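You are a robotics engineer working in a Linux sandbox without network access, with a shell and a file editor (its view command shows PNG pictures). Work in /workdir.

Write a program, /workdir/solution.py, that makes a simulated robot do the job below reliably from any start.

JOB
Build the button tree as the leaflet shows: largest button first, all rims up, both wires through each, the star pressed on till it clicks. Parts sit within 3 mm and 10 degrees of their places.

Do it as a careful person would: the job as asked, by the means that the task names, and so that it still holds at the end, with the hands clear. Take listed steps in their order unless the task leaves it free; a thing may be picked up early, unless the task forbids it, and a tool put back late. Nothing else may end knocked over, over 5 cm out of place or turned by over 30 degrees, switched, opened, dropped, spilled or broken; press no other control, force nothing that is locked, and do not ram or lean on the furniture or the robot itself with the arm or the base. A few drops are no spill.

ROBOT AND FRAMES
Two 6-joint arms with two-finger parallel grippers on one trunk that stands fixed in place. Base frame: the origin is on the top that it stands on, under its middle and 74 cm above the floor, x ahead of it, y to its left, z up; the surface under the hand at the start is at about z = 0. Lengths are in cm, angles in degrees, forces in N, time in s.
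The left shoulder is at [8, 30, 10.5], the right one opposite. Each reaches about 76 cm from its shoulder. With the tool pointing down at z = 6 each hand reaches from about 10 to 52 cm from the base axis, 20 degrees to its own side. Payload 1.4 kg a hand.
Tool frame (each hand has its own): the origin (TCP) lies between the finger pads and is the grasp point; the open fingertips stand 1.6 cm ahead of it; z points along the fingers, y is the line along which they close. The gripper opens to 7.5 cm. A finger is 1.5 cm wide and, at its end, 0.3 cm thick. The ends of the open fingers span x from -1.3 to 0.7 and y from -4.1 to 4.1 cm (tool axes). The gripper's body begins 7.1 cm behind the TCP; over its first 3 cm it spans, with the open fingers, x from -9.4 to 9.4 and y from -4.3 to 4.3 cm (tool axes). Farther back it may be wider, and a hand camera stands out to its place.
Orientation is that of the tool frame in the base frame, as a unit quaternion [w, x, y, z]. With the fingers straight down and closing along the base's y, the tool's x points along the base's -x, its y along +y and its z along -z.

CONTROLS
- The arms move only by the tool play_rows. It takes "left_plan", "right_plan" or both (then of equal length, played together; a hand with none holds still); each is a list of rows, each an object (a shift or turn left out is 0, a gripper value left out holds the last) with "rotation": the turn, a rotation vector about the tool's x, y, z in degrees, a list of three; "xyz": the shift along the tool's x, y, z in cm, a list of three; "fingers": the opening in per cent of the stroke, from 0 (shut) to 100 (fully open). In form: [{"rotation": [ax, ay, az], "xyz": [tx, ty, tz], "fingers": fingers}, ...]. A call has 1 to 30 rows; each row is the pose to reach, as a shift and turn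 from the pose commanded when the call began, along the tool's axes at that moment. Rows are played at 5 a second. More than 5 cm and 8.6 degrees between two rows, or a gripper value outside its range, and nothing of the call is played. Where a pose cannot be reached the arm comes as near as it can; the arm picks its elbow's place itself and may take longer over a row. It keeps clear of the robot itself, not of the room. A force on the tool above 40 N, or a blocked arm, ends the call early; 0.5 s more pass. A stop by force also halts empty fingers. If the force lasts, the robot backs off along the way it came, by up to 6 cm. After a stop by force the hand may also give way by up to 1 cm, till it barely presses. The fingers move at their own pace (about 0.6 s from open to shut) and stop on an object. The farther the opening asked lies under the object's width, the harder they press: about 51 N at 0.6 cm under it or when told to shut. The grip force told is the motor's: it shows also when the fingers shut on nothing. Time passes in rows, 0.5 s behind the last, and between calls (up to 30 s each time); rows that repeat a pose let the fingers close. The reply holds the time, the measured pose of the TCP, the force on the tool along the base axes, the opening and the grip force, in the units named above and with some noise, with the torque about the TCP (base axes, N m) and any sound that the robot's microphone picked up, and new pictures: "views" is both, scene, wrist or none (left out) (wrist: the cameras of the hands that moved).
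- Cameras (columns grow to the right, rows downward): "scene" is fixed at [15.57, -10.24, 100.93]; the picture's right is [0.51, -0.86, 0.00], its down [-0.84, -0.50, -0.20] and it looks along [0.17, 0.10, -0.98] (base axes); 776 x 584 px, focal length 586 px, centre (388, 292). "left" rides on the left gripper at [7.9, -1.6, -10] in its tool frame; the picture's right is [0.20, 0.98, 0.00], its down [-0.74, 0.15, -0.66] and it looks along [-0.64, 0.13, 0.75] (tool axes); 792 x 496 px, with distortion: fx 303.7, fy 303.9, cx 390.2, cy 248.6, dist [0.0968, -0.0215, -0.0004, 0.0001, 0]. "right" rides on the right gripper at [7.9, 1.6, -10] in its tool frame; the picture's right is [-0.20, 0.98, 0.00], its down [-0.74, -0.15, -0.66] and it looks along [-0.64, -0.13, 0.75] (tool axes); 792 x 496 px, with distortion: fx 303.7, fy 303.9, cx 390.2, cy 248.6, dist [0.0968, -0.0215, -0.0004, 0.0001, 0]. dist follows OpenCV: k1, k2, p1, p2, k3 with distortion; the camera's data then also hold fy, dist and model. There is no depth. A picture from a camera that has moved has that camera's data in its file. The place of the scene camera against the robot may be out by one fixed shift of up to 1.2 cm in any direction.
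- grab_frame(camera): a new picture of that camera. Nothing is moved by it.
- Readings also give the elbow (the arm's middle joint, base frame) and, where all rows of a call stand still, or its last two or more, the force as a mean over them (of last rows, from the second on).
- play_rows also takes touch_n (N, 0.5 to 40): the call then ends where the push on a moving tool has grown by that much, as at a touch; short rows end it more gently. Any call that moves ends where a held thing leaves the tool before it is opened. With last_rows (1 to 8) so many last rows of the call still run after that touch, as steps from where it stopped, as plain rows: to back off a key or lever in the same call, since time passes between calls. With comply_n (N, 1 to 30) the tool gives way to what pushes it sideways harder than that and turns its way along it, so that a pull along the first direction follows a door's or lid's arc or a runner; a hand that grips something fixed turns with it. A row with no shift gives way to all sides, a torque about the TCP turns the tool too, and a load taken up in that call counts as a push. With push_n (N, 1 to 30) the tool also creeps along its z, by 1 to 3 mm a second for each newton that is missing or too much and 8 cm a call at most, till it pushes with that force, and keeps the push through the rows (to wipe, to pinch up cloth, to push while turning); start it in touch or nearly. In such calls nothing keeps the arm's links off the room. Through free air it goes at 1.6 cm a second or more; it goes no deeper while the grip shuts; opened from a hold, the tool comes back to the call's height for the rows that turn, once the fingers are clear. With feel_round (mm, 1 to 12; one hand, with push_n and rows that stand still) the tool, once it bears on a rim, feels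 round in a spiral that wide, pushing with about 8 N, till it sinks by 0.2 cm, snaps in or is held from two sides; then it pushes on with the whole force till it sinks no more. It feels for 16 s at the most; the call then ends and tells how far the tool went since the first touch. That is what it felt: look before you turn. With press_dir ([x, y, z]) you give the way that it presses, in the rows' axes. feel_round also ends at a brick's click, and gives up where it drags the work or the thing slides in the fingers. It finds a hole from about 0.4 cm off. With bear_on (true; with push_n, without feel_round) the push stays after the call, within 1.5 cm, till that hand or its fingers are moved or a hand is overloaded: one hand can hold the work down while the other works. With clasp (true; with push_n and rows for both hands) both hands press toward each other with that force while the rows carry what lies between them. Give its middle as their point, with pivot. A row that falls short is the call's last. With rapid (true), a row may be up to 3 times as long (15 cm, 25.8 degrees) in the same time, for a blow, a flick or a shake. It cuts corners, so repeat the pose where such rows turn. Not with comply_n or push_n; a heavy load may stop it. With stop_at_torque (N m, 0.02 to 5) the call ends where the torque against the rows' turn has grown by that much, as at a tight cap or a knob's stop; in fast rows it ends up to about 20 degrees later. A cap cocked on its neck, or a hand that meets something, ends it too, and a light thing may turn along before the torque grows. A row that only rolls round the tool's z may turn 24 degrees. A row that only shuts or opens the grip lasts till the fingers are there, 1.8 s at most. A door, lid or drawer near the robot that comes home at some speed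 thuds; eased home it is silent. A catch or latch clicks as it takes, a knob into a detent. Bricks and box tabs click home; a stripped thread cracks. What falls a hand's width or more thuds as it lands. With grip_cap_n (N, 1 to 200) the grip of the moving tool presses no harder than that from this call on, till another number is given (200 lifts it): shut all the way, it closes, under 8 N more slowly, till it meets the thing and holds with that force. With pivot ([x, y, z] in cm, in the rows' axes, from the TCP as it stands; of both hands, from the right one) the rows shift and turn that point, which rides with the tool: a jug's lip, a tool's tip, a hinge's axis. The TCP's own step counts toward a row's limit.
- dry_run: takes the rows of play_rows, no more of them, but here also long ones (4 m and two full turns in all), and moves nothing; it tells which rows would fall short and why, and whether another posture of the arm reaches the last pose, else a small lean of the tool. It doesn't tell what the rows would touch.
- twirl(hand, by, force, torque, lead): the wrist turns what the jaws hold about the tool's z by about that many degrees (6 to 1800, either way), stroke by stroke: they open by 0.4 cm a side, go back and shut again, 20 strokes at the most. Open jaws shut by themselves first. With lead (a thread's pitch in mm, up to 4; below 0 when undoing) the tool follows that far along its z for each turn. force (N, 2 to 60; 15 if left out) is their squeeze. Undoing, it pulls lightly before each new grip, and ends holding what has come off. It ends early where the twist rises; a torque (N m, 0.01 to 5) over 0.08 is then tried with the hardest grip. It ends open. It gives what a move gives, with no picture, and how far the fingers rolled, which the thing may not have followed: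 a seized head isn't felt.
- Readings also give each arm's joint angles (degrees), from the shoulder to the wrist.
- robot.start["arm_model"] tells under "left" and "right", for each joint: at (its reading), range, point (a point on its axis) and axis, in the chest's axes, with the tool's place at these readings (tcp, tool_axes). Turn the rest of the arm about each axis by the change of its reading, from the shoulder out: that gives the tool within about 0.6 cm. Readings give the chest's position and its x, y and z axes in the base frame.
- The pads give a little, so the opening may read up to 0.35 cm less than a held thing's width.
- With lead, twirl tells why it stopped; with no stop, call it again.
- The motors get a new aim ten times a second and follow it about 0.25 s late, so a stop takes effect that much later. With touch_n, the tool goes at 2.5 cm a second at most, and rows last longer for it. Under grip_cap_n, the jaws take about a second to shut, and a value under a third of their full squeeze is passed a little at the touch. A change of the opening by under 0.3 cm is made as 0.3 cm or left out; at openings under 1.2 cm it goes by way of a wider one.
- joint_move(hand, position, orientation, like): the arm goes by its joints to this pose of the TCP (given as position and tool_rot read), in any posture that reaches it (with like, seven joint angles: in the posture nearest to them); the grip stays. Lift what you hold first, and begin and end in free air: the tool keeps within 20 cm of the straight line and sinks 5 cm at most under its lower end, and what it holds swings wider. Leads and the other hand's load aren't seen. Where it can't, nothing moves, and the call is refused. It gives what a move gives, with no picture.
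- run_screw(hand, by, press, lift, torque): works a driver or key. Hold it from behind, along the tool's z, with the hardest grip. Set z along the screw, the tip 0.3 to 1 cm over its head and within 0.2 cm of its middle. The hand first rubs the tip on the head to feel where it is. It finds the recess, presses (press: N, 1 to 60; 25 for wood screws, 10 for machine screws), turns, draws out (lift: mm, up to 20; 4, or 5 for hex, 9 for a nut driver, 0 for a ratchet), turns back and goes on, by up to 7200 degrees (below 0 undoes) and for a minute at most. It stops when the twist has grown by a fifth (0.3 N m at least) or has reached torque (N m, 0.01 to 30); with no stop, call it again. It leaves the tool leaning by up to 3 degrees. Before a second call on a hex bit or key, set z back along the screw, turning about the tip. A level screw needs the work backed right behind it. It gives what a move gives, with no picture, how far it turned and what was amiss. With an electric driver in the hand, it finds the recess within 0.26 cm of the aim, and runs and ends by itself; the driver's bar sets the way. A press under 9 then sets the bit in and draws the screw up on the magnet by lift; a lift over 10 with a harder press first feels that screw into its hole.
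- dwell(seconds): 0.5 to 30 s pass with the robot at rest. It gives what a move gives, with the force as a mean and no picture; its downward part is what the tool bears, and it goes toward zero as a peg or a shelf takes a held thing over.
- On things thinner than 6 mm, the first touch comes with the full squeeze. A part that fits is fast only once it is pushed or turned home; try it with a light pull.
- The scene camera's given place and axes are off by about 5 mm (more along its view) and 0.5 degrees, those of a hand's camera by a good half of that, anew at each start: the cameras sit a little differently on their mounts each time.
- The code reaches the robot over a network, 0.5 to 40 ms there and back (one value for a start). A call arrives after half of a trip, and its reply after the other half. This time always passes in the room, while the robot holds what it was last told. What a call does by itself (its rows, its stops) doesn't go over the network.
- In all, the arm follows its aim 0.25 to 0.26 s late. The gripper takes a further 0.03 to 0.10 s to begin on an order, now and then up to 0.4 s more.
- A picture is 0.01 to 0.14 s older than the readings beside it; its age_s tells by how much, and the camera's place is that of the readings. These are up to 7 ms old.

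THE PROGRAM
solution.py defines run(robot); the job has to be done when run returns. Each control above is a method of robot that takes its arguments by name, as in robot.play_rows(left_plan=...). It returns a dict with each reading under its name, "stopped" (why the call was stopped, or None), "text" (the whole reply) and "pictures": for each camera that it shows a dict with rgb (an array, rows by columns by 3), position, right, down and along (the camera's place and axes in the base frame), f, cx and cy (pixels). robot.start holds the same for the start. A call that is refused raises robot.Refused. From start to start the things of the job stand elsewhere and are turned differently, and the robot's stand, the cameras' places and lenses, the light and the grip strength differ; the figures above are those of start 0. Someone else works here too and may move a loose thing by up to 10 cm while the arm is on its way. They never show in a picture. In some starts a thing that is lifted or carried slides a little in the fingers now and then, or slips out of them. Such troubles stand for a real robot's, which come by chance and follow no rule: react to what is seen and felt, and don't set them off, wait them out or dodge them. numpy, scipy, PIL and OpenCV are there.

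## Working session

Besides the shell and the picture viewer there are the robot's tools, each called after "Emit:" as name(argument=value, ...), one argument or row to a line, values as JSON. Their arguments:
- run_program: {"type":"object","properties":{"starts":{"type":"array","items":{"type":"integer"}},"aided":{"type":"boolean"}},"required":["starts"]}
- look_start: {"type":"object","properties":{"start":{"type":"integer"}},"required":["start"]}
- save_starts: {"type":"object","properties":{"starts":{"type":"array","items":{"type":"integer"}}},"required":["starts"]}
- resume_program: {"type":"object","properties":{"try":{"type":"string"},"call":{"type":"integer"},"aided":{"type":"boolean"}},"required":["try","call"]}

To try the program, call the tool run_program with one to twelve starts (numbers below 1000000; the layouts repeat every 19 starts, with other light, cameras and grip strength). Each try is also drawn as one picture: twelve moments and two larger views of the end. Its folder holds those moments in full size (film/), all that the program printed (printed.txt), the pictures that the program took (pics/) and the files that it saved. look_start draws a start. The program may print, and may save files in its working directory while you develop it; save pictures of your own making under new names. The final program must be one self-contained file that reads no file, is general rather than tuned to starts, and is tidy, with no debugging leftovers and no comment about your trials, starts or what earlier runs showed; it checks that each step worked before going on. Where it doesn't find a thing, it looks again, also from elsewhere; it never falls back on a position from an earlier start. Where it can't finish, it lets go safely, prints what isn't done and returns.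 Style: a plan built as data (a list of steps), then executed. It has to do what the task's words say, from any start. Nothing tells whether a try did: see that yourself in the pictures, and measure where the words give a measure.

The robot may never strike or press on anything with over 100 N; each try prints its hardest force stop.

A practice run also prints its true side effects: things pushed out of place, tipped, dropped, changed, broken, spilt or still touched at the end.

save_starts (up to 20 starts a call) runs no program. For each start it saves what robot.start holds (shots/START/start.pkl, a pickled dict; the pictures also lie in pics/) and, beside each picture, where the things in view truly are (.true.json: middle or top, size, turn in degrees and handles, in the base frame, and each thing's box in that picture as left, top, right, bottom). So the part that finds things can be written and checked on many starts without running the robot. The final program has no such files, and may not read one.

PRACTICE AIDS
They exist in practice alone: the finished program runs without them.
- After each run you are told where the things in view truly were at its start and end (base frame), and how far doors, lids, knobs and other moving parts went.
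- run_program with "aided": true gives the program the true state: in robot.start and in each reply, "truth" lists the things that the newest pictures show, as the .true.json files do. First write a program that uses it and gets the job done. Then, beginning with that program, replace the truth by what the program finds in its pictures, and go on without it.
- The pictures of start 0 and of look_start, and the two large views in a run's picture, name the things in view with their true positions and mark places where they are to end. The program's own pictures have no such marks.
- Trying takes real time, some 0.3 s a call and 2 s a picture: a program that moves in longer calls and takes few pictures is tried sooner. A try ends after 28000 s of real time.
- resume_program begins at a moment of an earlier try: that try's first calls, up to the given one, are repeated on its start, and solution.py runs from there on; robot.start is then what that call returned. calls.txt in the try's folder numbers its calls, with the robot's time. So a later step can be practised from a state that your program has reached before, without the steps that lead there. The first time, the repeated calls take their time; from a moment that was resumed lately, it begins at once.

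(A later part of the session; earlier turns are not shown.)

```bash
cd /workdir/dev && cat p3.py
```

```text
# ------------------------------------------------------------------ motion

# Balls that cover an arm, as (frame, x, y, z, radius); frame 6 is the tool.
ARM_BALLS = np.array(
    [(1, 0, y, 0, 4.3) for y in (-2.2, 2.2)] + [(1, 0, 0, z, 4.2) for z in (5, 10, 15, 20)] + [(2, 0, 0, 0, 5.5)]
    + [(2, x, 0, 6, 4.3) for x in (6, 12, 18, 24.5)] + [(3, 7.4, 0, z, 3.8) for z in (0, 4.5)]
    + [(6, -4.4, 0, -12.5, 3.5)] + [(6, x, y, -8.2, 2.2) for x in (-7.4, -4.2, -0.8) for y in (-2.4, 2.4)])
FINGER_BALLS = np.array(
    [(0.35, 0.15, 1.4, 0.22), (-0.45, 0.15, 1.4, 0.22), (0.35, 0.25, 0, 0.3), (-1.5, 0.25, 0, 0.3), (0.4, 0.5, -2, 0.5),
     (-3.1, 0.5, -2, 0.5), (0.4, 0.8, -4, 0.8), (-5, 0.8, -4, 0.8), (-2.3, 0.8, -4, 0.8)]
    + [(x, 1.1, -6.2, 1.1) for x in (0.4, -2.3, -5, -8)] + [(x, 2.6, -6.8, 1.2) for x in (0.2, -3.5, -7.5)])
# Upright cylinders, as (x, y, radius, top), round the trunk, which leans back.
TRUNK = [(0, 0, 5.3, 8), (-2, 0, 4.5, 100), (-9, 0, 5, 100), (-20, 0, 10, 100)]
FOOT_BOX = np.array([4, 11, 6])  # half sizes of the box round an arm's foot and its plate
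# Kinds of ways to try; each corner is given by how far along it lies and how widely it is scattered.
DETOURS = [[], [(0.5, 12)], [(0.5, 25)], [(0.3, 20), (0.7, 20)], [(0.05, 10), (0.5, 20), (0.95, 10)], [(0.3, 35), (0.7, 35)]]
JOINT_STIFFNESS = np.array([8000, 8000, 8000, 1050, 1050, 1050])  # N cm per radian


def gap(a, b):
    """The least distance between two sets of balls."""
    squares = (a[0] ** 2).sum(-1)[..., None] + (b[0] ** 2).sum(-1)[..., None, :] - 2 * a[0] @ np.swapaxes(b[0], -1, -2)
    return (np.sqrt(np.abs(squares)) - a[1][:, None] - b[1]).min((-1, -2))


def beyond(excess):
    """The distance from a shape, given how far a point lies outside it along each of its axes."""
    return length(np.maximum(excess, 0)) + np.minimum(excess.max(-1), 0)


def off_posts(points, posts):
    return [beyond(np.stack([length(points[..., :2] - [x, y]) - radius, points[..., 2] - top], -1)) for x, y, radius, top in posts]


def off_body(points, margin=0.0):
    """Distances from the trunk, and from the feet grown by margin."""
    return off_posts(points, TRUNK) + [beyond(np.abs(points - base) - FOOT_BOX) - margin for base in BASES.values()]


def folded_gap(middles, radii, link):
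    """The least distance between an arm's hand and its own upper links."""
    return gap(*((middles[..., group, :], radii[group]) for group in (link == 6, link <= 2)))


def arms_gap(*both):
    """The least distance between two arms; the robot wants more room round the upper links."""
    return gap(*((middles, radii + 1.5 * (link < 6)) for middles, radii, link in both))


def read_pose(reply, side):
    pose = shift(reply[side + "_position"])
    pose[:3, :3] = Rotation.from_quat(np.roll(reply[side + "_tool_rot"], -1)).as_matrix()
    return pose


def sweep(a, b, step=3.0):
    """Joint angles along the straight way from a to b."""
    return np.linspace(a, b, int(np.abs(b - a).max() / step) + 2)


class Arm:
    """One arm.  Its true joint angles are the angles read plus offsets that have to be learnt."""

    def __init__(self, robot, side):
        self.robot, self.side, self.reply = robot, side, robot.start
        self.told_base = BASES[side]
        self.aim = self.first = self.read
        self.set_errors(np.zeros(9))
        self.lens = Lens(robot.start["pictures"][side])
        self.told_mount = inv(read_pose(self.reply, side)) @ camera_pose(robot.start["pictures"][side])
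        self.mount = self.told_mount
        self.load = self.found = None  # the part in the fingers, and the pose that it was taken from
        self.hold = self.first_hold = None  # its hold as last measured, and as it was taken
        self.uses = 0  # how often the present hold has been tried
        self.way_out = None  # where the tool has to go first when it is close to things
        self.heard = []
        outward = np.sign(BASES[side][1]) * 15
        self.rest = inverse(np.zeros(3), turn(Z, outward) @ shift([22, 0, 21]) @ hand(0, 28))

    def set_errors(self, errors):
        """Takes six joint offsets and a shift; the offsets leave the tool's place at the start as it was read."""
        self.errors, self.offsets = errors, errors[:6]
        told, true = place(forward(self.told_base, np.array([self.first, self.first + self.offsets])))
        self.base = self.told_base + told - true + errors[6:]
        self.base_shifts = np.c_[-np.radians(twists(self.told_base, self.first + self.offsets, true)[:3]), np.eye(3)]

    @property
    def read(self):
        return inverse(self.told_base, read_pose(self.reply, self.side))

    @property
    def q(self):
        return self.read + self.offsets

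    @property
    def pose(self):
        return forward(self.base, self.q)

    @property
    def width(self):
        return self.reply[self.side + "_width"]

    @property
    def force(self):
        return np.array(self.reply[self.side + "_wrist_force"])

    def slack(self, q):
        """Degrees left to the nearest joint limit."""
        return np.minimum(q - self.offsets - LOW, HIGH - q + self.offsets).min(-1)

    def balls(self, q, width=None, daring=0.0, as_read=False):
        """Middles, radii and frames of balls that cover arm and load; with daring, thinner fingers and no load."""
        side, half = self.told_mount[1, 3], np.asarray(self.width if width is None else width) / 2
        extra = [(6, 8.5, side, -10.8, 1.9), (6, 5.2, side, -11.2, 1.3), (6, 2, side / 2, -11.8, 1.3)]
        if self.load and not daring:
            extra.append((6, *self.load.at(self.hold).centre, self.load.radius))
        fingers = [(6, x, sign * y, z, r - daring) for x, y, z, r in FINGER_BALLS for sign in (-1, 1)]
        table = np.vstack([fingers, ARM_BALLS, extra])
        link, sides = table[:, 0].astype(int), np.sign(table[:, 2]) * (np.arange(len(table)) < len(fingers))
        angles = q - self.offsets if as_read else inverse(self.told_base, forward(self.base, q))
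        chain = frames(self.told_base, angles)[..., link, :, :]
        local = table[:, 1:4] + half[..., None, None] * np.outer(sides, Y)
        return np.einsum("...ij,...j->...i", chain[..., :3, :3], local) + place(chain), table[:, 4], link

    def guard_room(self, q, width):
        """How far the arm is from the robot's body as the robot itself reckons it: by the angles read."""
        middles, radii, link = self.balls(q, width, 0.01, as_read=True)
        room = np.min(off_body(middles[..., link > 1, :]), 0) - radii[link > 1]
        return np.minimum(room.min(-1), folded_gap(middles, radii, link) - 0.3)

    def play(self, aims, width=None):
        """Commands a series of joint angles (as read), one a row."""
        for first in range(0, len(aims), 22):  # so that no call turns the tool by half a turn
            batch = aims[first:first + 22]
            steps = inv(forward(self.base, self.aim)) @ forward(self.base, np.array(batch))
            rows = [{"xyz": place(s).tolist(), "rotation": rotvec(s).tolist()} for s in steps]
            if width is not None:
                rows[0]["fingers"] = float(np.clip(100 * width / STROKE, 0, 100))
            self.reply = self.robot.play_rows(**{self.side + "_plan": rows})
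            self.heard.append(str(self.reply.get("heard", "")))
            if self.reply["stopped"] or "out of reach" in self.reply["text"]:
                self.aim = self.read
                raise Trouble(f"the {self.side} arm was stopped: {self.reply['stopped'] or 'out of reach'}")
            self.aim = batch[-1]

    def travel(self, way, width=None):
        """Runs through a list of true joint angles, gently at both ends."""
        corners = [self.aim] + [q - self.offsets for q in way]
        dense = np.vstack([sweep(a, b, 0.5) for a, b in zip(corners, corners[1:])])
        poses = forward(self.base, dense)
        steps = inv(poses[:-1]) @ poses[1:]
        effort = np.max([length(place(steps)) / 4, length(rotvec(steps)) / 7.5,
                         np.abs(np.diff(dense, axis=0)).max(1) / 9], 0)
        effort = np.r_[0, np.cumsum(effort + 1e-9)]
        pace = np.minimum(np.arange(1, effort[-1] + 5) / 3, 1)
        marks = np.cumsum(np.minimum(pace, pace[::-1]))
        marks *= effort[-1] / marks[-1]
        self.play(np.array([np.interp(marks, effort, joint) for joint in dense.T]).T, width)

    def move(self, step, spin=np.zeros(3), about=None, speed=4.0, trim=(1, 1, 1), within=0.04):
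        """Shifts the tool on a straight line and turns it about a point, from where it truly is."""
        start, q = self.pose, self.q
        about = place(start) if about is None else about
        count = int(max(length(step) * 5 / speed, length(spin) / 3)) + 1
        shares = np.arange(1, count + 1) / count
        way = inverse(self.base, shift(about + np.outer(shares, step)) @ turn(spin, shares) @ shift(-about) @ start)
        if self.slack(way).min() < min(0, self.slack(q) - 0.01):
            raise Trouble(f"the {self.side} arm is at the end of its reach")
        self.play(self.aim + way - q)
        self.settle(inv(start) @ shift(about), about + step, trim, within)

    def settle(self, point, goal, trim, within):
        """Brings a point of the hand to its goal; the wrist, which sticks most, helps only in a cramped posture."""
        for _ in range(4):
            at = place(self.pose @ point)
            miss = (goal - at) * trim
            if length(miss) < within:
                break
            levers = twists(self.base, self.q, at)[:3]
            levers[:, 3:] *= np.linalg.svd(levers[:, :3])[1].min() < 8
            change = levers.T @ np.linalg.solve(levers @ levers.T + 2 * np.eye(3), np.clip(miss, -0.6, 0.6))
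            self.play([self.aim + np.degrees(change)])

    def move_to(self, goal, **how):
        self.move(place(goal) - place(self.pose), rotvec(goal @ inv(self.pose)), **how)

    def push(self, force, point):
        """Adds to the force with which a point of the hand presses, by aiming each joint past its place."""
        bend = np.degrees(force @ twists(self.base, self.q, point)[:3] / JOINT_STIFFNESS)
        self.play(sweep(self.aim, self.aim + bend, 1.0)[1:])

    def grip(self, width):
        self.play([self.aim], width)

    def bear_down(self, least=-np.inf, most=6):
        """Lifts or lowers the fingertips till they press with a force in this range; as a rule, hardly at all."""
        for _ in range(10):
            if not least <= self.force[2] <= most:
                self.move(0.07 * Z * np.sign(self.force[2] - most), within=1)

    def leave(self):
        """Backs straight out of a tight place, as far as the joints allow."""
        if self.way_out is not None:
            steps, self.way_out = np.linspace(0, self.way_out - place(self.pose), 40), None
            slack = np.minimum.accumulate(self.slack(inverse(self.base, shift(steps) @ self.pose)))
            self.move(steps[slack >= min(0.1, slack[0])][-1], within=1)

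    def holds(self):
        return self.load is not None and self.load.fills(self.hold, self.width)

    def look(self):
        return View(self.robot.grab_frame(camera=self.side)["pictures"][self.side], self)

    def things(self):
        return hand_things(self.pose, self.width)


class Bench:
    """The robot, what is known of the things on the table, and moves that keep clear of them."""

    def __init__(self, robot):
        self.robot = robot
        self.arms = [Arm(robot, side) for side in BASES]
        self.backdrop = Backdrop(shift(41 * X), 41)  # taken to be near, till it has been seen
        self.stand = Stand()
        self.loose = [Button(*kind) for kind in BUTTONS.items()] + [Star()]

    def other(self, arm):
        return self.arms[arm is self.arms[0]]

    def lying(self):
        """The parts that are neither on the tree nor in a hand."""
        return [part for part in self.loose if all(arm.load is not part for arm in self.arms)]

    def posts(self, without=()):
        """Upright cylinders round the things on the table; till the stand is found, it may be anywhere."""
        if self.stand.pose is None:
            return [(0, 0, 200, self.stand.height)]
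        posts = [(*part.centre[:2], part.radius, part.centre[2] + min(part.centre[2], 2) + 0.4)
                 for part in self.lying() if part.pose is not None and part not in without] + [(*self.stand.centre[:2], 5, 0.8)]
        if self.stand not in without:
            posts += [(*self.stand.centre[:2], 2.9, self.stand.top), (*self.stand.centre[:2], 2, self.stand.height)]
        return posts

    def clearance(self, arm, q, width=None, others=None, without=(), daring=0.0):
        """How far the arm, at joint angles q, is from all that it must not touch; others are the other arm's balls."""
        middles, radii, link = arm.balls(q, width, daring)
        moving = middles[..., link > 1, :]
        x, y, z = np.moveaxis(moving, -1, 0)
        room = [z + 1, 58 - np.abs(y), 66 - x, self.backdrop.room(moving)]
        room += off_body(moving, 0.8) + off_posts(moving, self.posts(without))
        others = [self.other(arm).balls(self.other(arm).q)] if others is None else others
        return np.min([(np.min(room, 0) - radii[link > 1]).min(-1), 2 * folded_gap(middles, radii, link) + 0.5,
                       1.5 * arm.guard_room(q, width) + 0.5] + [arms_gap((middles, radii, link), theirs) for theirs in others], 0)

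    def is_free(self, arm, corners, width, ends, wanted):
        """Whether a way keeps the wanted clearance, or as much of it as its two ends allow."""
        q = np.vstack([sweep(a, b) for a, b in zip(corners, corners[1:])])
        if arm.slack(q).min() < min(1.5, *arm.slack(q[[0, -1]])):
            return False
        needed = np.min([np.minimum(wanted, room - 0.3 + length(q - end) / 12) for end, room in ends], 0)
        return (self.clearance(arm, q, width) >= needed).all()

    def find_way(self, arm, goal, width=None):
        """Joint angles at the corners of a free way to the goal, or None."""
        start, other = arm.q, self.other(arm)
        if arms_gap(arm.balls(goal, width), other.balls(other.q)) < 1:
            return None
        ends = [(q, self.clearance(arm, q, width)) for q in (start, goal)]
        for wanted in (3.0, 1.8):
            for corners in DETOURS:
                ways = np.array([[start, goal]])
                for along, spread in corners:
                    q = start + along * (goal - start) + spread * RNG.normal(size=(150, 6))
                    q = q[(arm.slack(q) > 2) & (self.clearance(arm, q, width) > wanted)]
                    ways = np.insert(np.resize(ways, (len(q), *ways.shape[1:])), -1, q, 1) if len(ways) else ways
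                highest = place(forward(arm.base, ways))[..., 2].max(1)
                for way in ways[np.argsort(length(np.diff(ways, axis=1)).sum(1) + 4 * highest)][:40]:
                    if self.is_free(arm, way, width, ends, wanted):
                        return list(way[1:])

    def go(self, arm, goal, width=None):
        """Moves an arm to true joint angles through free space; the other arm makes room if it has to."""
        arm.leave()
        if np.abs(arm.q - goal).max() < 2.5 and (width is None or abs(width - arm.width) < 0.3):
            return
        if width is not None and width > arm.width + 0.5 and self.clearance(arm, arm.q, width) < 0.8:
            self.park(arm)
        if width is not None and width > arm.width + 1.9:
            arm.grip(width)
        way = self.find_way(arm, goal, width)
        if way is None:
            other = self.other(arm)
            other.leave()
            other.travel(self.find_way(other, other.rest) or [other.q])
            way = self.find_way(arm, goal, width)
        if way is None:
            raise Trouble(f"there is no free way for the {arm.side} arm")
        arm.travel(way, width)

    def viewpoints(self, arm, points, distances, heights, room, count=12000, **around):
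        """Joint angles from which the hand's camera sees all the points; heights are angles above level."""
        middle = points.mean(0)
        toward = bearing(middle - arm.base) + RNG.uniform(-75, 75, count)
        height, distance = RNG.uniform(*heights, count), RNG.uniform(*distances, count)
        eye = place(shift(middle) @ turn(Z, toward) @ turn(Y, height) @ shift(-np.outer(distance, X)))
        tool = hand(toward + RNG.uniform(-35, 35, count), RNG.uniform(45, 85, count) - height)
        tool = tool @ turn(Z, RNG.uniform(-25, 25, count))
        tool = shift(eye - place(tool @ arm.mount)) @ tool
        q, local = inverse(arm.base, tool), apply(inv(tool), points)
        good = (arm.slack(q) > 6) & arm.lens.shows(arm.lens.pixels(apply(inv(arm.mount), local)), 30).all(1)
        q, local = q[good], local[good]
        q = q[in_sight(place(arm.mount), local, hand_things(np.eye(4), STROKE), 0.4).all(1)]
        return q[self.clearance(arm, q, STROKE, **around) > room]

    def park(self, arm):
        self.go(arm, arm.rest)
```

```bash
cd /workdir/dev && sed -n 1,380p p4.py
```

```text
# ------------------------------------------------------- looking for things

# Places on the table that the hands' cameras look at, for the left arm; the right arm's are mirrored.
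SURVEY = [(28, 0), (20, 18), (40, 22), (22, -4), (42, 0), (32, 6)]
SEARCH = [(10, 8), (30, 0), (47, 5), (30, 20), (47, 28), (14, 20), (32, 40), (15, 45), (0, 16)]


class Lookout(Bench):
    """Keeps track of where the things are."""

    def __init__(self, robot):
        super().__init__(robot)
        self.stand_views = []

    def perched(self, part):
        """Whether a part is known to sit loosely on the tree."""
        return part in self.lying() and part.pose is not None and part.centre[2] > REEL_TOP

    def view_of(self, arm, spot, earlier=(), height=0.0):
        """A picture of a place on the table, from a posture unlike the earlier ones, or None."""
        self.park(self.other(arm))
        points = np.r_[spot[:2], 0] + np.array([[7, 0, 0], [-7, 0, 0], [0, 7, 0], [0, -7, 0], [0, 0, height]])
        options = self.viewpoints(arm, points, (24, 40), (30, 70), 4.5)
        if not len(options):
            return None
        earlier = [view.q for view in earlier if view.arm is arm]
        merit = length(options[:, None] - earlier).min(1) if earlier else -length(options - arm.q)
        self.go(arm, options[merit.argmax()], STROKE)
        return arm.look()

    def notice(self, view):
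        """Takes over the places of the things in a view, unless they are known from a nearer one."""
        self.notice_stand(view)
        seen = {part: twin for part in self.lying() if (twin := spot(view, part, 0.3, self.backdrop))}
        for part, twin in seen.items():
            # A button of the wrong size fits only above or below the table.
            if any(rival.looks_like(twin) and abs(rival.lift) < abs(twin.lift)
                   and length(rival.centre - twin.centre) < 0.8 + 3 * abs(rival.lift - twin.lift) for rival in seen.values()):
                continue
            if part.pose is not None and length(part.centre - twin.centre) < 1 and twin.distance > max(part.distance, 22):
                continue
            for rival in self.lying():
                if rival.pose is not None and twin.level and length(rival.centre - twin.centre) < 2:
                    rival.pose = None
            if isinstance(part, Button) and not twin.on_edge:
                face_holes(view, twin)
            part.pose, part.distance = twin.on_table() if twin.level else twin.pose, twin.distance

    def notice_stand(self, view):
        twin = spot(view, self.stand, 0.3, self.backdrop)
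        if twin:
            if self.stand.pose is None or length(twin.centre - self.stand.centre) > 1.5:
                self.stand.pose, self.stand_views = shift(twin.centre * [1, 1, 0]), []
            if len(self.stand_views) < 12:
                self.stand_views.append(view)

    def survey(self):
        """Looks over the table with both hands, learns the arms' errors and finds the things."""
        views = []
        for _ in range(2):
            for arm in self.arms:
                for x, y in SURVEY:
                    views += filter(None, [self.view_of(arm, (x, y * np.sign(arm.base[1])), views)])
                learn_mount(arm, [view for view in views if view.arm is arm])
            agreeing = (share(learn_offsets(views, self.stand, self.loose[:-1])) > 0.45).sum(1)
            if all(sum(n > 1 for n, view in zip(agreeing, views) if view.arm is arm) >= 4 for arm in self.arms):
                break
        else:
            raise Trouble("the cameras' views do not agree")
        self.backdrop = find_backdrop(views)
        for view in views:
            self.notice(view)
        for thing in [self.stand, *self.loose]:
            with suppress(Trouble):
                self.search(thing, 1)

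    def search(self, thing, rounds=2):
        """Looks about for a thing whose place is not known, first round where it was last."""
        spots = [(arm, np.array([x, y * np.sign(arm.base[1]), 0])) for x, y in SEARCH for arm in self.arms]
        if thing.lost_at is not None:
            near = thing.lost_at * [1, 1, 0]
            arms = sorted(self.arms, key=lambda arm: abs(length(near - arm.base) - 32))
            close = [near]
            if thing.fallen and self.stand.pose is not None and length(self.stand.centre - near) < 20:
                close += [self.stand.centre] * 2
            spots = [(arm, middle) for middle in close for arm in arms] + sorted(spots, key=lambda spot: length(spot[1] - near))
        views = []
        for arm, middle in spots * rounds:
            if thing.pose is None and not arm.load and (view := self.view_of(arm, middle, views)):
                views.append(view)
                self.notice(view)
        if thing.pose is None:
            raise Trouble(f"the {thing.name} is not to be seen")

    def pin_stand(self):
        """Finds the stand and the line of its wires, which takes views from several sides."""
        stand = self.stand
        self.search(stand)
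        for arm in [arm for arm in self.arms for _ in range(2) if not arm.load] * 3:
            if len(self.stand_views) < 4 and (view := self.view_of(arm, stand.centre, self.stand_views, WIRE_TOP)):
                self.notice_stand(view)
        views = self.stand_views
        if len(views) < 2:
            raise stand.lost()
        fit(views, {stand: [1, 1, 0, 0, 0, 0]}, reaches=(8, 5, 3), play=0.2)
        face_wires(views, stand)
        fit(views, {stand: [1, 1, 0, 0, 0, 3]}, reaches=(3, 2), play=0.1)


# ---------------------------------------------------------------- planning

# A way to move a part: by a hold, or by a shove over the table; width is the fingers' opening on the way there.
Grasp = namedtuple("Grasp", "cost arm tool width hold shove", defaults=[None, None])
HOVER = 4.5  # how far from a part a hand stops to look
ABOVE = 4.0  # how far over the wires a part is brought
SHOVE_WIDTH = 1.5
DRAG_FORCES = 6, 13  # N with which the fingertips press on a button to draw it along


def opening(part, hold):
    return np.minimum(part.span(hold) + 1.8, STROKE)


def pads(part, hold):
    """Where the two fingertips touch the part, in its axes."""
    return apply(inv(hold), part.span(hold)[..., None, None] * np.array([Y, -Y]) / 2 + Z * (TIP - 0.3))


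def raised(pose, *heights):
    """The pose(s) at several heights, along a new last axis."""
    return shift(np.outer(heights, Z)) @ pose[..., None, :, :]


def pushes(part):
    """Tool poses from which the fingers' edges can push a part over the table, and each one's shoves with their costs."""
    (yaw, tilt, roll), (veer, far) = grid(range(0, 360, 15), [-20, -10, 0, 15, 30], range(-30, 31, 15)), grid([-22, 0, 22], [6, 10])
    ahead = place(turn(Z, yaw[:, None] + veer) @ shift(-X))
    back = part.radius + 1.2 + 2 * part.centre[2] * np.tan(np.radians(np.maximum(tilt, 0)))
    height = 0.2 + 0.25 * min(part.centre[2], 1.2) + np.hypot(tilt / 100, roll / 70)
    tips = part.centre * [1, 1, 0] - ahead * back[:, None, None] + np.outer(height, Z)[:, None]
    tools = shift(tips) @ (hand(yaw, tilt) @ turn(X, roll) @ shift(-Z * TIP))[:, None]
    costs = np.abs(veer) / 20 + ((tilt / 25) ** 2 + (roll / 15) ** 2)[:, None]
    if part.on_edge:  # it has to tip over, and must not roll away
        costs[(tilt[:, None] < 10) | (np.abs(ahead @ part.pose[:3, 2]) < 0.85)] = np.inf
    return tools, ahead * far[:, None], costs


def drags(part):
    """The like for fingertips that are set on a button's face and draw it along."""
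    (yaw, tilt, roll), (way, far) = grid(range(0, 360, 15), range(-30, 31, 15), range(-30, 31, 15)), grid(range(0, 360, 15), [5, 9, 14])
    tips = part.centre + np.outer(0.35 + np.abs(tilt) / 105 + np.abs(roll) / 200, Z)
    tools = shift(tips) @ hand(yaw, tilt) @ turn(X, roll) @ shift(-Z * TIP)
    return tools[:, None], place(turn(Z, way) @ shift(np.outer(far, X))), far / 5 + ((tilt / 20) ** 2 + (roll / 20) ** 2)[:, None]


def strain(spare, room):
    """The cost of a posture with so many degrees to spare and so much room."""
    cost = (7 / np.maximum(spare, 0.1)) ** 2 + (1.2 / np.maximum(room - 1, 0.1)) ** 2
    return np.where((spare > 2.5) & (room > 1.5), cost, np.inf)


class Planner(Lookout):
    """Chooses hands, grasps and postures."""

    def __init__(self, robot):
        super().__init__(robot)
        self.failed = []  # tool poses with which a part could not be taken

    def effort(self, arm, tools, width, wanted, without, give=0.0):
        """The cost of each column of tool poses; infinite if it is out of reach, too tight or not wanted."""
        q, other = inverse(arm.base, tools), self.other(arm)
        spare, room = arm.slack(q).min(1) + 2 * give, np.zeros(len(q))
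        wanted = wanted & (spare > 2.5)
        if wanted.any():
            widths = np.broadcast_to(width, len(q))[wanted, None]
            room[wanted] = self.clearance(arm, q[wanted], widths, [other.balls(other.rest)], without, 1.0).min(1)
        return strain(spare, room + give)

    def table_effort(self, arm, part, tools, hold, wanted=True, give=0.0):
        without = [part, self.stand] if self.perched(part) else [part]
        return self.effort(arm, raised(tools, 0, HOVER), opening(part, hold), wanted, without, give)

    def seats(self):
        return self.stand.pose @ shift(Z * self.stand.top) @ turn(Z, [0, 180])

    def column(self, tools):
        """The tool pose(s) at the seat, at the wires' ends and over them."""
        rise = WIRE_TOP - self.stand.top
        return raised(tools, 0, rise, rise + ABOVE)

    def tree_effort(self, arm, part, holds, wanted=True):
        """The cost of threading with each hold, for the two ways round in which the part fits."""
        return np.array([self.effort(arm, self.column(seat @ inv(holds)), opening(part, holds), wanted, [part, self.stand])
                         for seat in self.seats()])

    def onward_effort(self, arm, part, holds, wanted=True):
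        """The cost of getting a held part to the tree: at once, or by way of the other hand."""
        effort = self.tree_effort(arm, part, holds, wanted & from_above(holds)).min(0)
        if part.passable(holds).any():
            next_holds, costs = part.top_holds()
            effort[part.passable(holds)] = (costs + self.tree_effort(self.other(arm), part, next_holds).min(0)).min(initial=20)
        return effort

    def bias(self, arm, tools, near):
        """Extra costs of tool poses that have failed before, and of those unlike the grasp near."""
        costs = sum(12 * (length(place(tools) - place(tool)) < 3) * (angle_between(tools, tool) < 20) for tool in self.failed)
        return costs + (8 * (near.arm is not arm) + np.minimum(angle_between(tools, near.tool) / 5, 4) if near else 0)

    def best_grasp(self, part, near=None, give=0.0):
        """The cheapest grasp for a part; one that leads no further than to another place on the table costs 30 more."""
        (tools, holds, costs), grasps = part.grasps(), []
        for arm in self.arms:
            kept = near is not None and near.arm is arm
            total = costs + self.table_effort(arm, part, tools, holds, costs < np.inf, max(give, 0.5 * kept))
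            total += np.minimum(self.onward_effort(arm, part, holds, total < np.inf), 30) + self.bias(arm, tools, near)
            best = total.argmin()
            grasps.append(Grasp(total[best], arm, tools[best], opening(part, holds[best]), holds[best]))
        return min(grasps, key=lambda grasp: grasp.cost)

    def grasp_cost(self, part, pose):
        """The cost of taking the part if it lay at pose."""
        here, part.pose = part.pose, pose
        cost, part.pose = self.best_grasp(part).cost, here
        return cost

    def track_costs(self, part, shoves, give):
        """The costs of sliding a part so: it must get no closer to what it is near already, and should end in the open."""
        middle = part.centre * [1, 1, 0]
        track = middle + np.multiply.outer(np.linspace(0, 1, 7), shoves)
        room = np.array(off_body(track) + off_posts(track, self.posts([part])) + [self.backdrop.room(track) + 1]) - 0.8 * part.radius
        (x, y, _), end = np.moveaxis(track[-1], -1, 0), room[:, -1].min(0)
        free = (room > np.minimum(room[:, :1], 0) - 0.3).all((0, 1)) & (x > -3) & (np.abs(y) < max(abs(middle[1]), 40))
        outward = x < min(middle[0] + 4, 10)  # toward the table's edge only as a last resort
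        return np.where(free & (~outward | (give > 0.8)), np.maximum(4 - end, 0) + 20 * outward, np.inf)

    def best_shove(self, part, near=None, give=0.0):
        """The cheapest way to slide a part with the fingers to where it can be taken or, at worst, to a more open place."""
        tools, shoves, extra = (drags if part.draggable else pushes)(part)
        width, options = 0 if part.draggable else SHOVE_WIDTH, {}
        extra = extra + self.track_costs(part, shoves, give)
        for arm in self.arms:
            flat = tools.reshape(-1, 4, 4)
            start = self.effort(arm, raised(flat, 0, HOVER), width, True, [part], give) + self.bias(arm, flat, near)
            costs = extra + start.reshape(tools.shape[:2])
            best = np.unravel_index(np.argsort(costs, None)[:800], costs.shape)
            chosen, steps = np.broadcast_to(tools, (*costs.shape, 4, 4))[best], np.broadcast_to(shoves, (*costs.shape, 3))[best]
            columns = np.hstack([raised(shift(along * steps) @ chosen, 0, HOVER) for along in (0.5, 1)])
            costs = costs[best] + self.effort(arm, columns, width, costs[best] < np.inf, [part], give)
            for k in np.argsort(costs):
                options.setdefault((arm, *steps[k] // 3), Grasp(costs[k], arm, chosen[k], width, None, steps[k]))
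        options = sorted(options.values(), key=lambda option: option.cost)[:12]
        further = 60 if give > 0.8 else np.inf
        options = [option._replace(cost=option.cost + min(self.grasp_cost(part, part.shoved(option.shove)), further))
                   if option.cost < np.inf else option for option in options]
        return min(options, key=lambda option: option.cost)

    def way_to_move(self, part, near):
        """A grasp or, where that is impossible or has failed twice, a shove; if need be with less room than usual."""
        shove_first = near.hold is None if near else len(self.failed) > 1
        for give, kind in product((0, 0.3, 0.6, 0.9), (self.best_grasp, self.best_shove)[::-1 if shove_first else 1]):
            option = kind(part, near, give)
            if option.cost < np.inf:
                self.give = give
                return option
        part.fallen = True
        raise part.lost("lies where no hand can take it")

    def resting_place(self, arm):
        """A free place on the table where the held part can be put down and taken up again in a better way."""
        part = arm.load
        spots = RNG.uniform([12, -34, 0], [44, 34, 0], (3000, 3))
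        spots = spots[np.min(off_body(spots) + [self.backdrop.room(spots)], 0) > part.radius + 5]
        for x, y, radius, top in self.posts():
            spots = spots[length(spots[:, :2] - [x, y]) > radius + part.radius + min(2 + top / 2, 7)]
        rest = np.eye(4) if from_above(arm.hold) else shift(-part.at(arm.found).centre * [1, 1, 0]) @ arm.found
        poses = shift(spots[:400]) @ turn(Z, RNG.uniform(0, 360, len(spots[:400]))) @ rest
        costs = self.table_effort(arm, part, poses @ inv(arm.hold), arm.hold) + length(place(poses) - place(arm.pose)) / 20
        options = RNG.permutation(np.flatnonzero(costs < np.inf))[:25]
        if not len(options):
            raise Trouble(f"there is no place to put the {part.name} down")
        return poses[min(options, key=lambda k: costs[k] + self.grasp_cost(part, poses[k]))]

    def meeting(self, giver, count=40000):
        """The giver's joint angles and the other hand's hold for passing a part from hand to hand."""
        part, taker = giver.load, self.other(giver)
        holds, costs = part.top_holds()
        costs = costs + np.minimum(self.tree_effort(taker, part, holds).min(0), 30)
        poses = shift(RNG.uniform([14, -22, 10], [42, 22, 28], (count, 3)))
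        poses[:, :3, :3] = Rotation.random(count, RNG).as_matrix()
        steps, odds = shift(np.outer([0, -HOVER - 1], Z)), np.exp(-costs / 10)
        poses = RNG.choice(poses[giver.slack(inverse(giver.base, poses @ inv(giver.hold))) > 8], count)
        pick = RNG.choice(len(holds), count, p=odds / odds.sum())
        giving, taking = (inverse(arm.base, (poses @ inv(hold))[:, None] @ steps)
                          for arm, hold in ((giver, giver.hold), (taker, holds[pick])))
        spare = np.minimum(giver.slack(giving), taker.slack(taking)).min(1)
        good = np.argsort(costs[pick] + strain(spare / 2, 9))[:1200]
        giving, taking, poses, pick = giving[good], taking[good], poses[good], pick[good]
        widths = opening(part, giver.hold), opening(part, holds[pick])
        room = np.minimum(self.clearance(giver, giving, widths[0], []), self.clearance(taker, taking, widths[1][:, None], [])).min(1)
        apart = np.minimum(arms_gap(giver.balls(giving[:, 0], None, 0.01), taker.balls(taking[:, 0], widths[1])),
                           arms_gap(giver.balls(giving[:, 0], widths[0], 0.01), taker.balls(taking[:, 0], part.span(holds[pick]))))
        between = length(pads(part, holds[pick])[:, :, None] - pads(part, giver.hold)).min((1, 2))
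        aside = length(place(poses)[:, :2] - self.stand.centre[:2])
        total = (costs[pick] + strain(spare[good] / 2, room - 1.5) + strain(90, 1.3 + 2 * apart) + strain(90, between)
                 + place(poses)[:, 2] / 10 + np.maximum(14 - aside, 0) / 3)
        if not (total < np.inf).any():
            raise Trouble(f"the hands cannot pass the {part.name} to each other")
        best = total.argmin()
        self.dbg = total[best], spare[good][best], room[best], apart[best], len(good), (total < np.inf).sum()
        return giving[best, 0], holds[pick[best]]

    def watch_post(self, arm, column):
        """Joint angles from which the other hand sees the wires' ends and the held part from the side."""
        part, watcher, tips = arm.load, self.other(arm), self.stand.centre + Z * WIRE_TOP
        points = tips + np.array([[0, 0, 5], [0, 0, -7], [3, 0, 0], [-3, 0, 0], [0, 3, 0], [0, -3, 0]])
        others = [arm.balls(q, opening(part, arm.hold)) for q in inverse(arm.base, column)]
        options = self.viewpoints(watcher, points, (18, 48), (-5, 40), 3.5, others=others)
        if not len(options):
            raise Trouble(f"the {watcher.side} hand cannot watch the wires")
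        eyes = place(forward(watcher.base, options) @ watcher.mount)
        along = unit((tips - place(column[1] @ arm.mount)) * [1, 1, 0])
        across = length(np.cross(unit(eyes - tips), along))
        cost = length(eyes - tips) / np.maximum(across, 0.1) ** 2 + 0.5 * np.abs(eyes[:, 2] - WIRE_TOP - 4)
        edge = part.solids[0].corners[:, 0].max() * along
        shown = tips + np.array([edge + Z * 0.4, -edge + Z * 0.4, 0.6 * along - Z * 0.3, -0.6 * along - Z * 0.3, -Z])
        fingers = hand_things(column[1], part.span(arm.hold))
        return options[min(np.argsort(cost)[:60], key=lambda k: cost[k] - 8 * in_sight(eyes[k], shown, fingers, 0.2).sum())]


# ----------------------------------------------------------------- the job

LENIENCE = 0.4
GUESSES = (0, 0.15, -0.15, 0.3, -0.3)  # after a miss, the holes are sought along the hand's line of sight


class Builder(Planner):
    """Takes, passes, threads and presses the parts."""

    def __init__(self, robot):
        super().__init__(robot)
        self.empty = None  # the watching hand's view of the wires before the part came
        self.sunk = 0.0  # how far the threaded part is below the wires' ends

    def holder(self):
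        return next((arm for arm in self.arms if arm.load), None)

    def locate(self, view, part, reach):
        """Brings the pose of a part before the open fingers up to date; a hand that holds it looks at it too."""
        giver = self.holder()
        if giver:
            theirs, hands = giver.look(), giver.things()
            part.pose = theirs.tool @ giver.hold
            fit([view], {part: np.zeros(6)}, hands, (2 * reach, reach, 8), 0.8)
            tally = fit([theirs, view], {part: 1.5 * part.held_doubt(giver.hold)}, hands, (reach, 8, 5, 3, 2), 0.5, held=part)
        else:
            tally = fit([view], {part: [reach / 30] * 3 + [0] * 3}, (), (reach, 6, 3, 2))
        if share(tally).min() < 0.4:
            raise Trouble(f"the {part.name} is not before the fingers")
        if giver:
            giver.hold = inv(theirs.tool) @ part.pose
        if isinstance(part, Button):
            part.note_rim(view)

    def close_in(self, arm, part, tool, back, play=np.zeros(6)):
        """Brings the open fingers to a tool pose at a part, against the direction back, and follows the part by eye."""
        between = inv(tool) @ part.pose
        arm.way_out = place(arm.pose)
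        for distance, reach in ((1.8, 16), (0, 10)):
            view = arm.look()
            view.play = play
            self.locate(view, part, reach)
            tool, play = arm.pose @ inv(view.tool) @ part.pose @ inv(between), view.play
            spin = rotvec(tool @ inv(arm.pose)) * bool(distance)
            arm.move(place(tool) + back * distance - place(arm.pose), spin, speed=2.5, trim=(1, 1, 0.5), within=0.08)
        arm.way_out = place(tool) + back * HOVER
        if not self.holder():
            arm.bear_down()
```

```bash
cd /workdir/dev && sed -n 381,760p p4.py
```

```text
    def shut_on(self, arm, part, hold):
        arm.grip(0)
        arm.load, arm.hold, arm.first_hold, arm.found, arm.uses = part, hold, hold, part.pose, 0
        if not arm.holds():
            arm.load, part.fallen = None, True
            arm.grip(opening(part, hold))
            raise Trouble(f"the fingers do not shut squarely on the {part.name}")

    def shove(self, arm, part, shove):
        """Slides a part over the table, bit by bit, so that the fingertips neither dig in nor lose it."""
        start, level = place(arm.pose), np.array([1, 1, 0])
        for along in np.linspace(0, 1, int(length(shove)) + 1)[1:]:
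            arm.bear_down(*DRAG_FORCES) if part.draggable else arm.bear_down()
            arm.move((start + along * shove - place(arm.pose)) * level, speed=2.5, within=1)
            arm.way_out = place(arm.pose) + Z * HOVER - unit(shove) * (not part.draggable)
            if length(arm.force) > 25:
                raise Trouble(f"the {part.name} does not slide")
        part.pose = part.shoved(shove)

    def hover(self, part):
        """Brings open fingers over a part, and follows it till it shows under them; returns the grasp."""
        grasp = None
        for _ in range(6):
            self.search(part)
            grasp, last = self.way_to_move(part, grasp), grasp
            arm, over = grasp.arm, shift(Z * HOVER) @ grasp.tool
            if last and part.distance < 23 and length(place(over - arm.pose)) < 1.5 and angle_between(over, arm.pose) < 10:
                return grasp
            self.park(self.other(arm))
            self.failed.append(grasp.tool)
            self.go(arm, inverse(arm.base, over), grasp.width)
            if length(place(over) - place(arm.pose)) > 0.7:
                arm.move_to(over, within=0.5)
            self.failed.pop()
            if self.perched(part):
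                return grasp
            part.lost()
            self.notice(arm.look())
            self.pin_stand()
        self.failed.append(grasp.tool)
        raise Trouble(f"the {part.name} does not stay in sight")

    def take(self, part):
        """Picks a part up, or shoves it to where that can be done."""
        cost, arm, tool, width, hold, shove = self.hover(part)
        self.failed.append(tool)
        part.distance, part.reliefs = np.inf, ([], [])
        try:
            self.close_in(arm, part, tool, Z)
            if hold is None:
                self.shove(arm, part, shove)
            else:
                self.shut_on(arm, part, hold)
        except Trouble:
            part.lost()
            raise
        self.failed = []
        arm.leave()

    def feel_load(self, arm, view, around=()):
        """Measures how the part sits in the fingers; returns whether it shows there."""
        part, fits, doubt = arm.load, [], arm.load.held_doubt(arm.hold)
        slips = shift(Z * TIP) @ turn(Y, [0, 20, -20]) @ shift(-Z * TIP)  # it may have turned between the pads
        for hold in [arm.hold, *slips @ arm.first_hold]:
            part.pose = view.tool @ hold
            fits.append((share(fit([view], {part: doubt}, around, (20, 10, 5, 3), held=part))[0, 0], part.pose))
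            if fits[-1][0] > 0.7:
                break
        seen, part.pose = max(fits, key=lambda pair: pair[0])
        if isinstance(part, Button):
            face_holes(view, part)
            seen = share(fit([view], {part: doubt}, around, (3, 2), held=part))[0, 0]
        self.seen = seen
        if seen > 0.35:
            arm.hold = inv(view.tool) @ part.pose
        return seen > 0.35

    def inspect(self, arm):
        """Measures how the part sits in the fingers and which way up it is; returns whether it shows there."""
        part, view = arm.load, arm.look()
        shows = self.feel_load(arm, view)
        if shows and isinstance(part, Button) and from_above(arm.hold):
            part.note_rim(view)
            if part.is_rim_down():
                arm.hold, arm.first_hold, arm.found = np.array([arm.hold, arm.first_hold, arm.found]) @ part.over
                part.reliefs = part.reliefs[::-1]
        return shows

    def put_aside(self, arm, drop=0.05):
        """Puts the held part down on a free place."""
        part, goal = arm.load, self.resting_place(arm)
        tool = shift(Z * drop) @ goal @ inv(arm.hold)
        self.go(arm, inverse(arm.base, shift(Z * HOVER) @ tool))
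        arm.way_out = place(arm.pose)
        arm.move_to(shift(Z * 1.5) @ tool, within=0.1)
        arm.move(place(tool) - place(arm.pose), speed=2, trim=(1, 1, 0.3), within=0.1)
        arm.load, part.pose, part.distance = None, goal, np.inf
        arm.grip(opening(part, arm.hold))
        arm.leave()

    def hand_over(self, giver):
        """Passes the held part to the other hand, which takes it from above."""
        part, taker = giver.load, self.other(giver)
        giving, hold = self.meeting(giver)
        self.park(taker)
        self.go(giver, giving)
        if not self.feel_load(giver, giver.look()):
            raise Trouble(f"the {part.name} has shifted in the fingers")
        tool = part.pose @ inv(hold)
        self.go(taker, inverse(taker.base, tool @ shift(-Z * (HOVER + 1))), opening(part, hold))
        view = taker.look()
        self.locate(view, part, 16)
        if angle_between(part.pose, tool @ hold) > 7:
            return  # it sits askew, which calls for another meeting
        self.close_in(taker, part, part.pose @ inv(hold), -tool[:3, 2], view.play)
        self.shut_on(taker, part, hold)
        giver.load, giver.way_out, taker.way_out = None, place(giver.pose @ shift(-Z * (HOVER + 1))), None
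        giver.grip(opening(part, giver.hold))
        giver.leave()

    def fetch(self, part):
        """Gets the part into a hand, in a hold with which it can be threaded."""
        for _ in range(10):
            self.pin_stand()
            arm = self.holder()
            if arm is None:
                self.take(part)
                continue
            arm.uses += 1
            if not self.inspect(arm):
                part.fallen = True
                self.put_aside(arm, 0.5)
            elif arm.uses > 2:
                self.put_aside(arm)
            elif part.passable(arm.hold):
                self.hand_over(arm)
            elif self.onward_effort(arm, part, arm.hold[None])[0] == np.inf:
                self.put_aside(arm)
            else:
                return
        raise Trouble(f"no hand gets a good hold on the {part.name}")

    def find_stand(self, view, reaches, around=()):
        """Makes sure that the stand shows where it is expected, and brings its place up to date."""
        view.lenience = LENIENCE
        if not view.play.any():
            fit([view], {self.stand: np.zeros(6)}, around, (30,), 0.6)
        if share(fit([view], {self.stand: [0.5, 0.5, 0, 0, 0, 0]}, around, reaches, 0.2)) < 0.4:
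            raise self.stand.lost()

    def approach(self, part):
        """Sets the free hand to watch, and brings the held part over the wires."""
        arm = self.holder()
        watcher, seat = self.other(arm), self.seats()[self.tree_effort(arm, part, arm.hold[None]).argmin()]
        column = self.column(seat @ inv(arm.hold))
        post = self.watch_post(arm, column)
        self.go(watcher, post, STROKE)
        self.empty = watcher.look()
        self.find_stand(self.empty, (16, 8, 4, 2), arm.things())
        self.go(arm, inverse(arm.base, column[2]))
        self.go(watcher, post, STROKE)
        arm.way_out = place(column[2])
        arm.move_to(shift(Z * 2) @ column[1], within=0.1)

    def measure(self, arm, earlier=()):
        """The held part's way to the wires' ends as a shift and a turn, and both hands' views that tell it."""
        part, stand, hands = arm.load, self.stand, arm.things()
        own, side = views = arm.look(), self.other(arm).look()
        for view, before in zip(views, earlier):
            view.play = before.play
        if np.abs(side.read - self.empty.read).max() < 0.1:
            side.empty = self.empty
        if not self.feel_load(arm, own, [stand]):
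            raise Trouble(f"the {part.name} has shifted in the fingers")
        reaches = (6, 3) if earlier else (16, 8, 4)
        self.find_stand(side, reaches, [part, *hands])
        fit([own], {stand: np.zeros(6)}, [part], (12, 6, 3) if earlier else (30, 12, 6, 3), 0.3)
        part.pose = own.tool @ arm.hold
        doubts = {part: part.held_doubt(arm.hold), stand: [0.3, 0.3, 0, 0, 0, 0.8]}
        tally = fit(views, doubts, hands, reaches + (2,), 0.2, held=part)
        self.debug = own, side, tally
        if share(np.array([tally[0], tally.sum(0)])).min() < 0.4:
            raise Trouble(f"the {part.name} and the wires do not show clearly")
        arm.hold = inv(own.tool) @ part.pose
        goal = min(self.seats(), key=lambda seat: angle_between(seat, part.pose))
        return stand.centre + Z * WIRE_TOP - place(part.pose), rotvec(goal @ inv(part.pose)), views

    def shift_load(self, arm, step, spin=np.zeros(3), **how):
        arm.move(step, spin, place(arm.pose @ arm.hold), **how)

    def line_up(self, arm, guess, views):
        """Steers the holes to just over the wires' ends; returns the way that is left and the last views."""
        for tries in range(12):
            way, spin, views = self.measure(arm, views)
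            self.trace(arm, way, spin)
            way = way + guess * unit((self.stand.centre - place(views[0].pose)) * [1, 1, 0])
            gap, aside, askew = -way[2], length(way[:2]), length(spin)
            if gap < 0.6 and (askew > 4 + tries / 3 or aside > 0.4 or gap < 0.05):
                self.shift_load(arm, Z * (1.1 - gap), within=1)
            elif gap < 0.5 and aside < 0.06 + tries / 200:
                return way, views
            else:
                height = 0.9 if gap > 1.4 or askew > 4 + tries / 3 else 0.3 if gap > 0.5 else max(gap - 0.05, 0.2)
                self.shift_load(arm, way + Z * height, spin * (gap > 0.6 and askew > 1.5), speed=1.5, trim=(1, 1, 0.5), within=0.03)
        raise Trouble(f"the {arm.load.name} does not come to rest over the wires")

    def thread(self, part):
        """Lines the part up and lowers it gently till the wires are in its holes; backs off where they are not."""
        arm, views = self.holder(), ()
        for guess in GUESSES:
            way, views = self.line_up(arm, guess, views)
            tips, unloaded = place(arm.pose @ arm.hold) + way, arm.force[2]
            for _ in range(6):
                way = tips - place(arm.pose @ arm.hold)
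                self.shift_load(arm, np.r_[way[:2], -0.22], trim=(1, 1, 0), within=0.1)
                self.trace(arm)
                if arm.force[2] > max(unloaded, 0) + 4.5 or (arm.pose @ arm.hold)[2, 3] < tips[2] - 0.45:
                    break
            way, spin, views = self.measure(arm, views)
            self.trace(arm, way, spin)
            if way[2] > 0.33 and length(way[:2]) < 0.3:
                self.sunk = way[2]
                return
            self.shift_load(arm, Z * (way[2] + 1), within=1)
        raise Trouble(f"the {part.name} does not go onto the wires")

    def lower(self, part):
        """Slides the threaded part straight down to just over its seat."""
        arm = self.holder()
        start, depth = place(arm.pose @ arm.hold), WIRE_TOP - self.sunk - self.stand.top - 0.12
        for down in np.linspace(0, depth, int(depth / 1.2) + 2)[1:]:
            self.shift_load(arm, start - Z * down - place(arm.pose @ arm.hold), speed=2, trim=(1, 1, 0), within=0.06)
        self.trace(arm)

    def press(self, part):
        """Presses the star down, harder and harder, till it clicks."""
        arm = self.holder()
        point, aim = place(arm.pose @ arm.hold), arm.aim
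        for _ in range(30):
            if self.clicked() or arm.force[2] > 33:
                break
            arm.push(-2.5 * Z, point)
            arm.settle(arm.hold, point, (1, 1, 0), 0.06)
            self.trace(arm)
        arm.play(sweep(arm.aim, aim, 1.0))
        if not self.clicked():
            raise Trouble("the star does not click")

    def clicked(self):
        return any("snap" in sound or "click" in sound for arm in self.arms for sound in arm.heard)

    def let_go(self, part):
        """Opens the fingers round a part on the tree and lifts the hand clear."""
        arm = self.holder()
        arm.load, part.pose, part.lost_at = None, None, part.at(self.seats()[0]).centre
        arm.grip(opening(part, arm.hold))
        arm.leave()

    def is_seated(self, part, views):
        """Whether the part shows on its seat."""
        seat = self.seats()[0]
        twin, hands = part.at(seat), [thing for arm in self.arms for thing in arm.things()]
        for view in views:
            fit([view], {self.stand: np.zeros(6)}, [twin, *hands], (16, 8, 4, 2), 0.3)
        tally = fit(views, {twin: [0.05, 0.05, 0.15, 1, 1, 0], self.stand: [0.2, 0.2, 0, 0, 0, 0]}, hands, (4, 3, 2), 0.2)
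        self.debug = views, twin, tally
        shows = share(tally.sum(0)).min() > 0.45 and abs(twin.pose[2, 3] - seat[2, 3]) < 0.25
        return shows and (self.clicked() or isinstance(part, Button))

    def find_perched(self, part, views):
        """Looks for a part that has stuck on the wires."""
        best, doubt = 0.45, [0.6, 0.6, 1, 20, 20, 20 * isinstance(part, Star)]
        leans = [np.eye(4), *turn(Z, range(0, 360, 90)) @ shift(X * 0.6) @ turn(Y, 25)]
        for height, lean in product(np.arange(WIRE_TOP - 0.4, self.stand.top, -1.5), leans):
            twin = part.at(shift(Z * height) @ self.stand.pose @ lean)
            score = share(fit(views, {twin: doubt}, [self.stand], (14, 8, 4, 2)).sum(0))[0]
            if score > best and twin.centre[2] > self.stand.top + 0.3:
                best, part.pose = score, twin.pose

    def check(self, part):
        if not self.is_seated(part, [arm.look() for arm in self.arms]):
            part.fallen = True
            raise part.lost("is not on its seat")
        self.count(part)

    def count(self, part):
        self.loose.remove(part)
        self.failed = []
        self.stand.stack(part)
        self.stand_views = self.stand_views[:4]

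    def recover(self):
        """After a failed step: finds out what the hands still hold, and gets them out of tight places."""
        for arm in self.arms:
            part = arm.load
            if part:
                part.pose = arm.pose @ arm.hold
                off = place(part.pose) - Z * WIRE_TOP - (self.stand.lost_at if self.stand.pose is None else self.stand.centre)
                threaded = length(off[:2]) < 0.5 and off[2] < -0.4 and (self.clicked() or isinstance(part, Button))
                if threaded or not arm.holds():
                    arm.load = None
                    part.fallen = True
                    part.lost()
                    arm.grip(opening(part, arm.hold))
            arm.leave()
        part = self.loose[0] if self.loose else None
        if part in self.lying() and part.pose is None and part.lost_at is not None and part.lost_at[2] > REEL_TOP:
            self.pin_stand()
            if length((part.lost_at - self.stand.centre)[:2]) < 6:
                self.look_on_tree(part)

    def look_on_tree(self, part):
        """Looks whether a part that was let go over the tree is on its seat, or has stuck above it."""
        views = [view for arm in self.arms * 2 if (view := self.view_of(arm, self.stand.centre, (), self.stand.height + 4))]
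        self.clear()
        if self.is_seated(part, views):
            self.count(part)
        else:
            self.find_perched(part, views)

    def give_up(self):
        """Puts down what is held and moves the hands clear, as far as that can be done."""
        if self.stand.pose is None and self.stand.lost_at is not None:
            self.stand.pose = shift(self.stand.lost_at)
        for action in (self.recover, lambda: self.holder() and self.put_aside(self.holder(), 0.3), self.clear):
            with suppress(Trouble, self.robot.Refused):
                action()

    def clear(self):
        for arm in self.arms:
            self.park(arm)

    def trace(self, *a):
        pass


Step = namedtuple("Step", "title part actions")
TRIES = 10


def make_plan(builder):
    *buttons, star = builder.loose
    onto_wires = [builder.fetch, builder.approach, builder.thread, builder.lower]
    release = [builder.let_go, builder.check]
    return ([Step("look over the table", None, [builder.survey])]
            + [Step(f"thread the {button.name}", button, onto_wires + release) for button in buttons]
            + [Step("press the star on", star, onto_wires + [builder.press] + release),
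               Step("move the hands clear", None, [builder.clear])])


def carry_out(builder, step):
    """Runs a step's actions in order, and starts them again after a trouble; returns whether the step is done."""
    for attempt in range(TRIES):
        try:
            if attempt:
                builder.recover()
            if step.part is None or step.part in builder.loose:
                for action in step.actions:
                    action(*filter(None, [step.part]))
            return True
        except (Trouble, builder.robot.Refused) as trouble:
            print(f"{step.title}: {trouble}")
    return False


def run(robot):
    builder = Builder(robot)
    plan = make_plan(builder)
    for number, step in enumerate(plan):
        if not carry_out(builder, step):
            builder.give_up()
            print("Not done: " + "; ".join(step.title for step in plan[number:]))
            return
    print("The button tree is built.")
```

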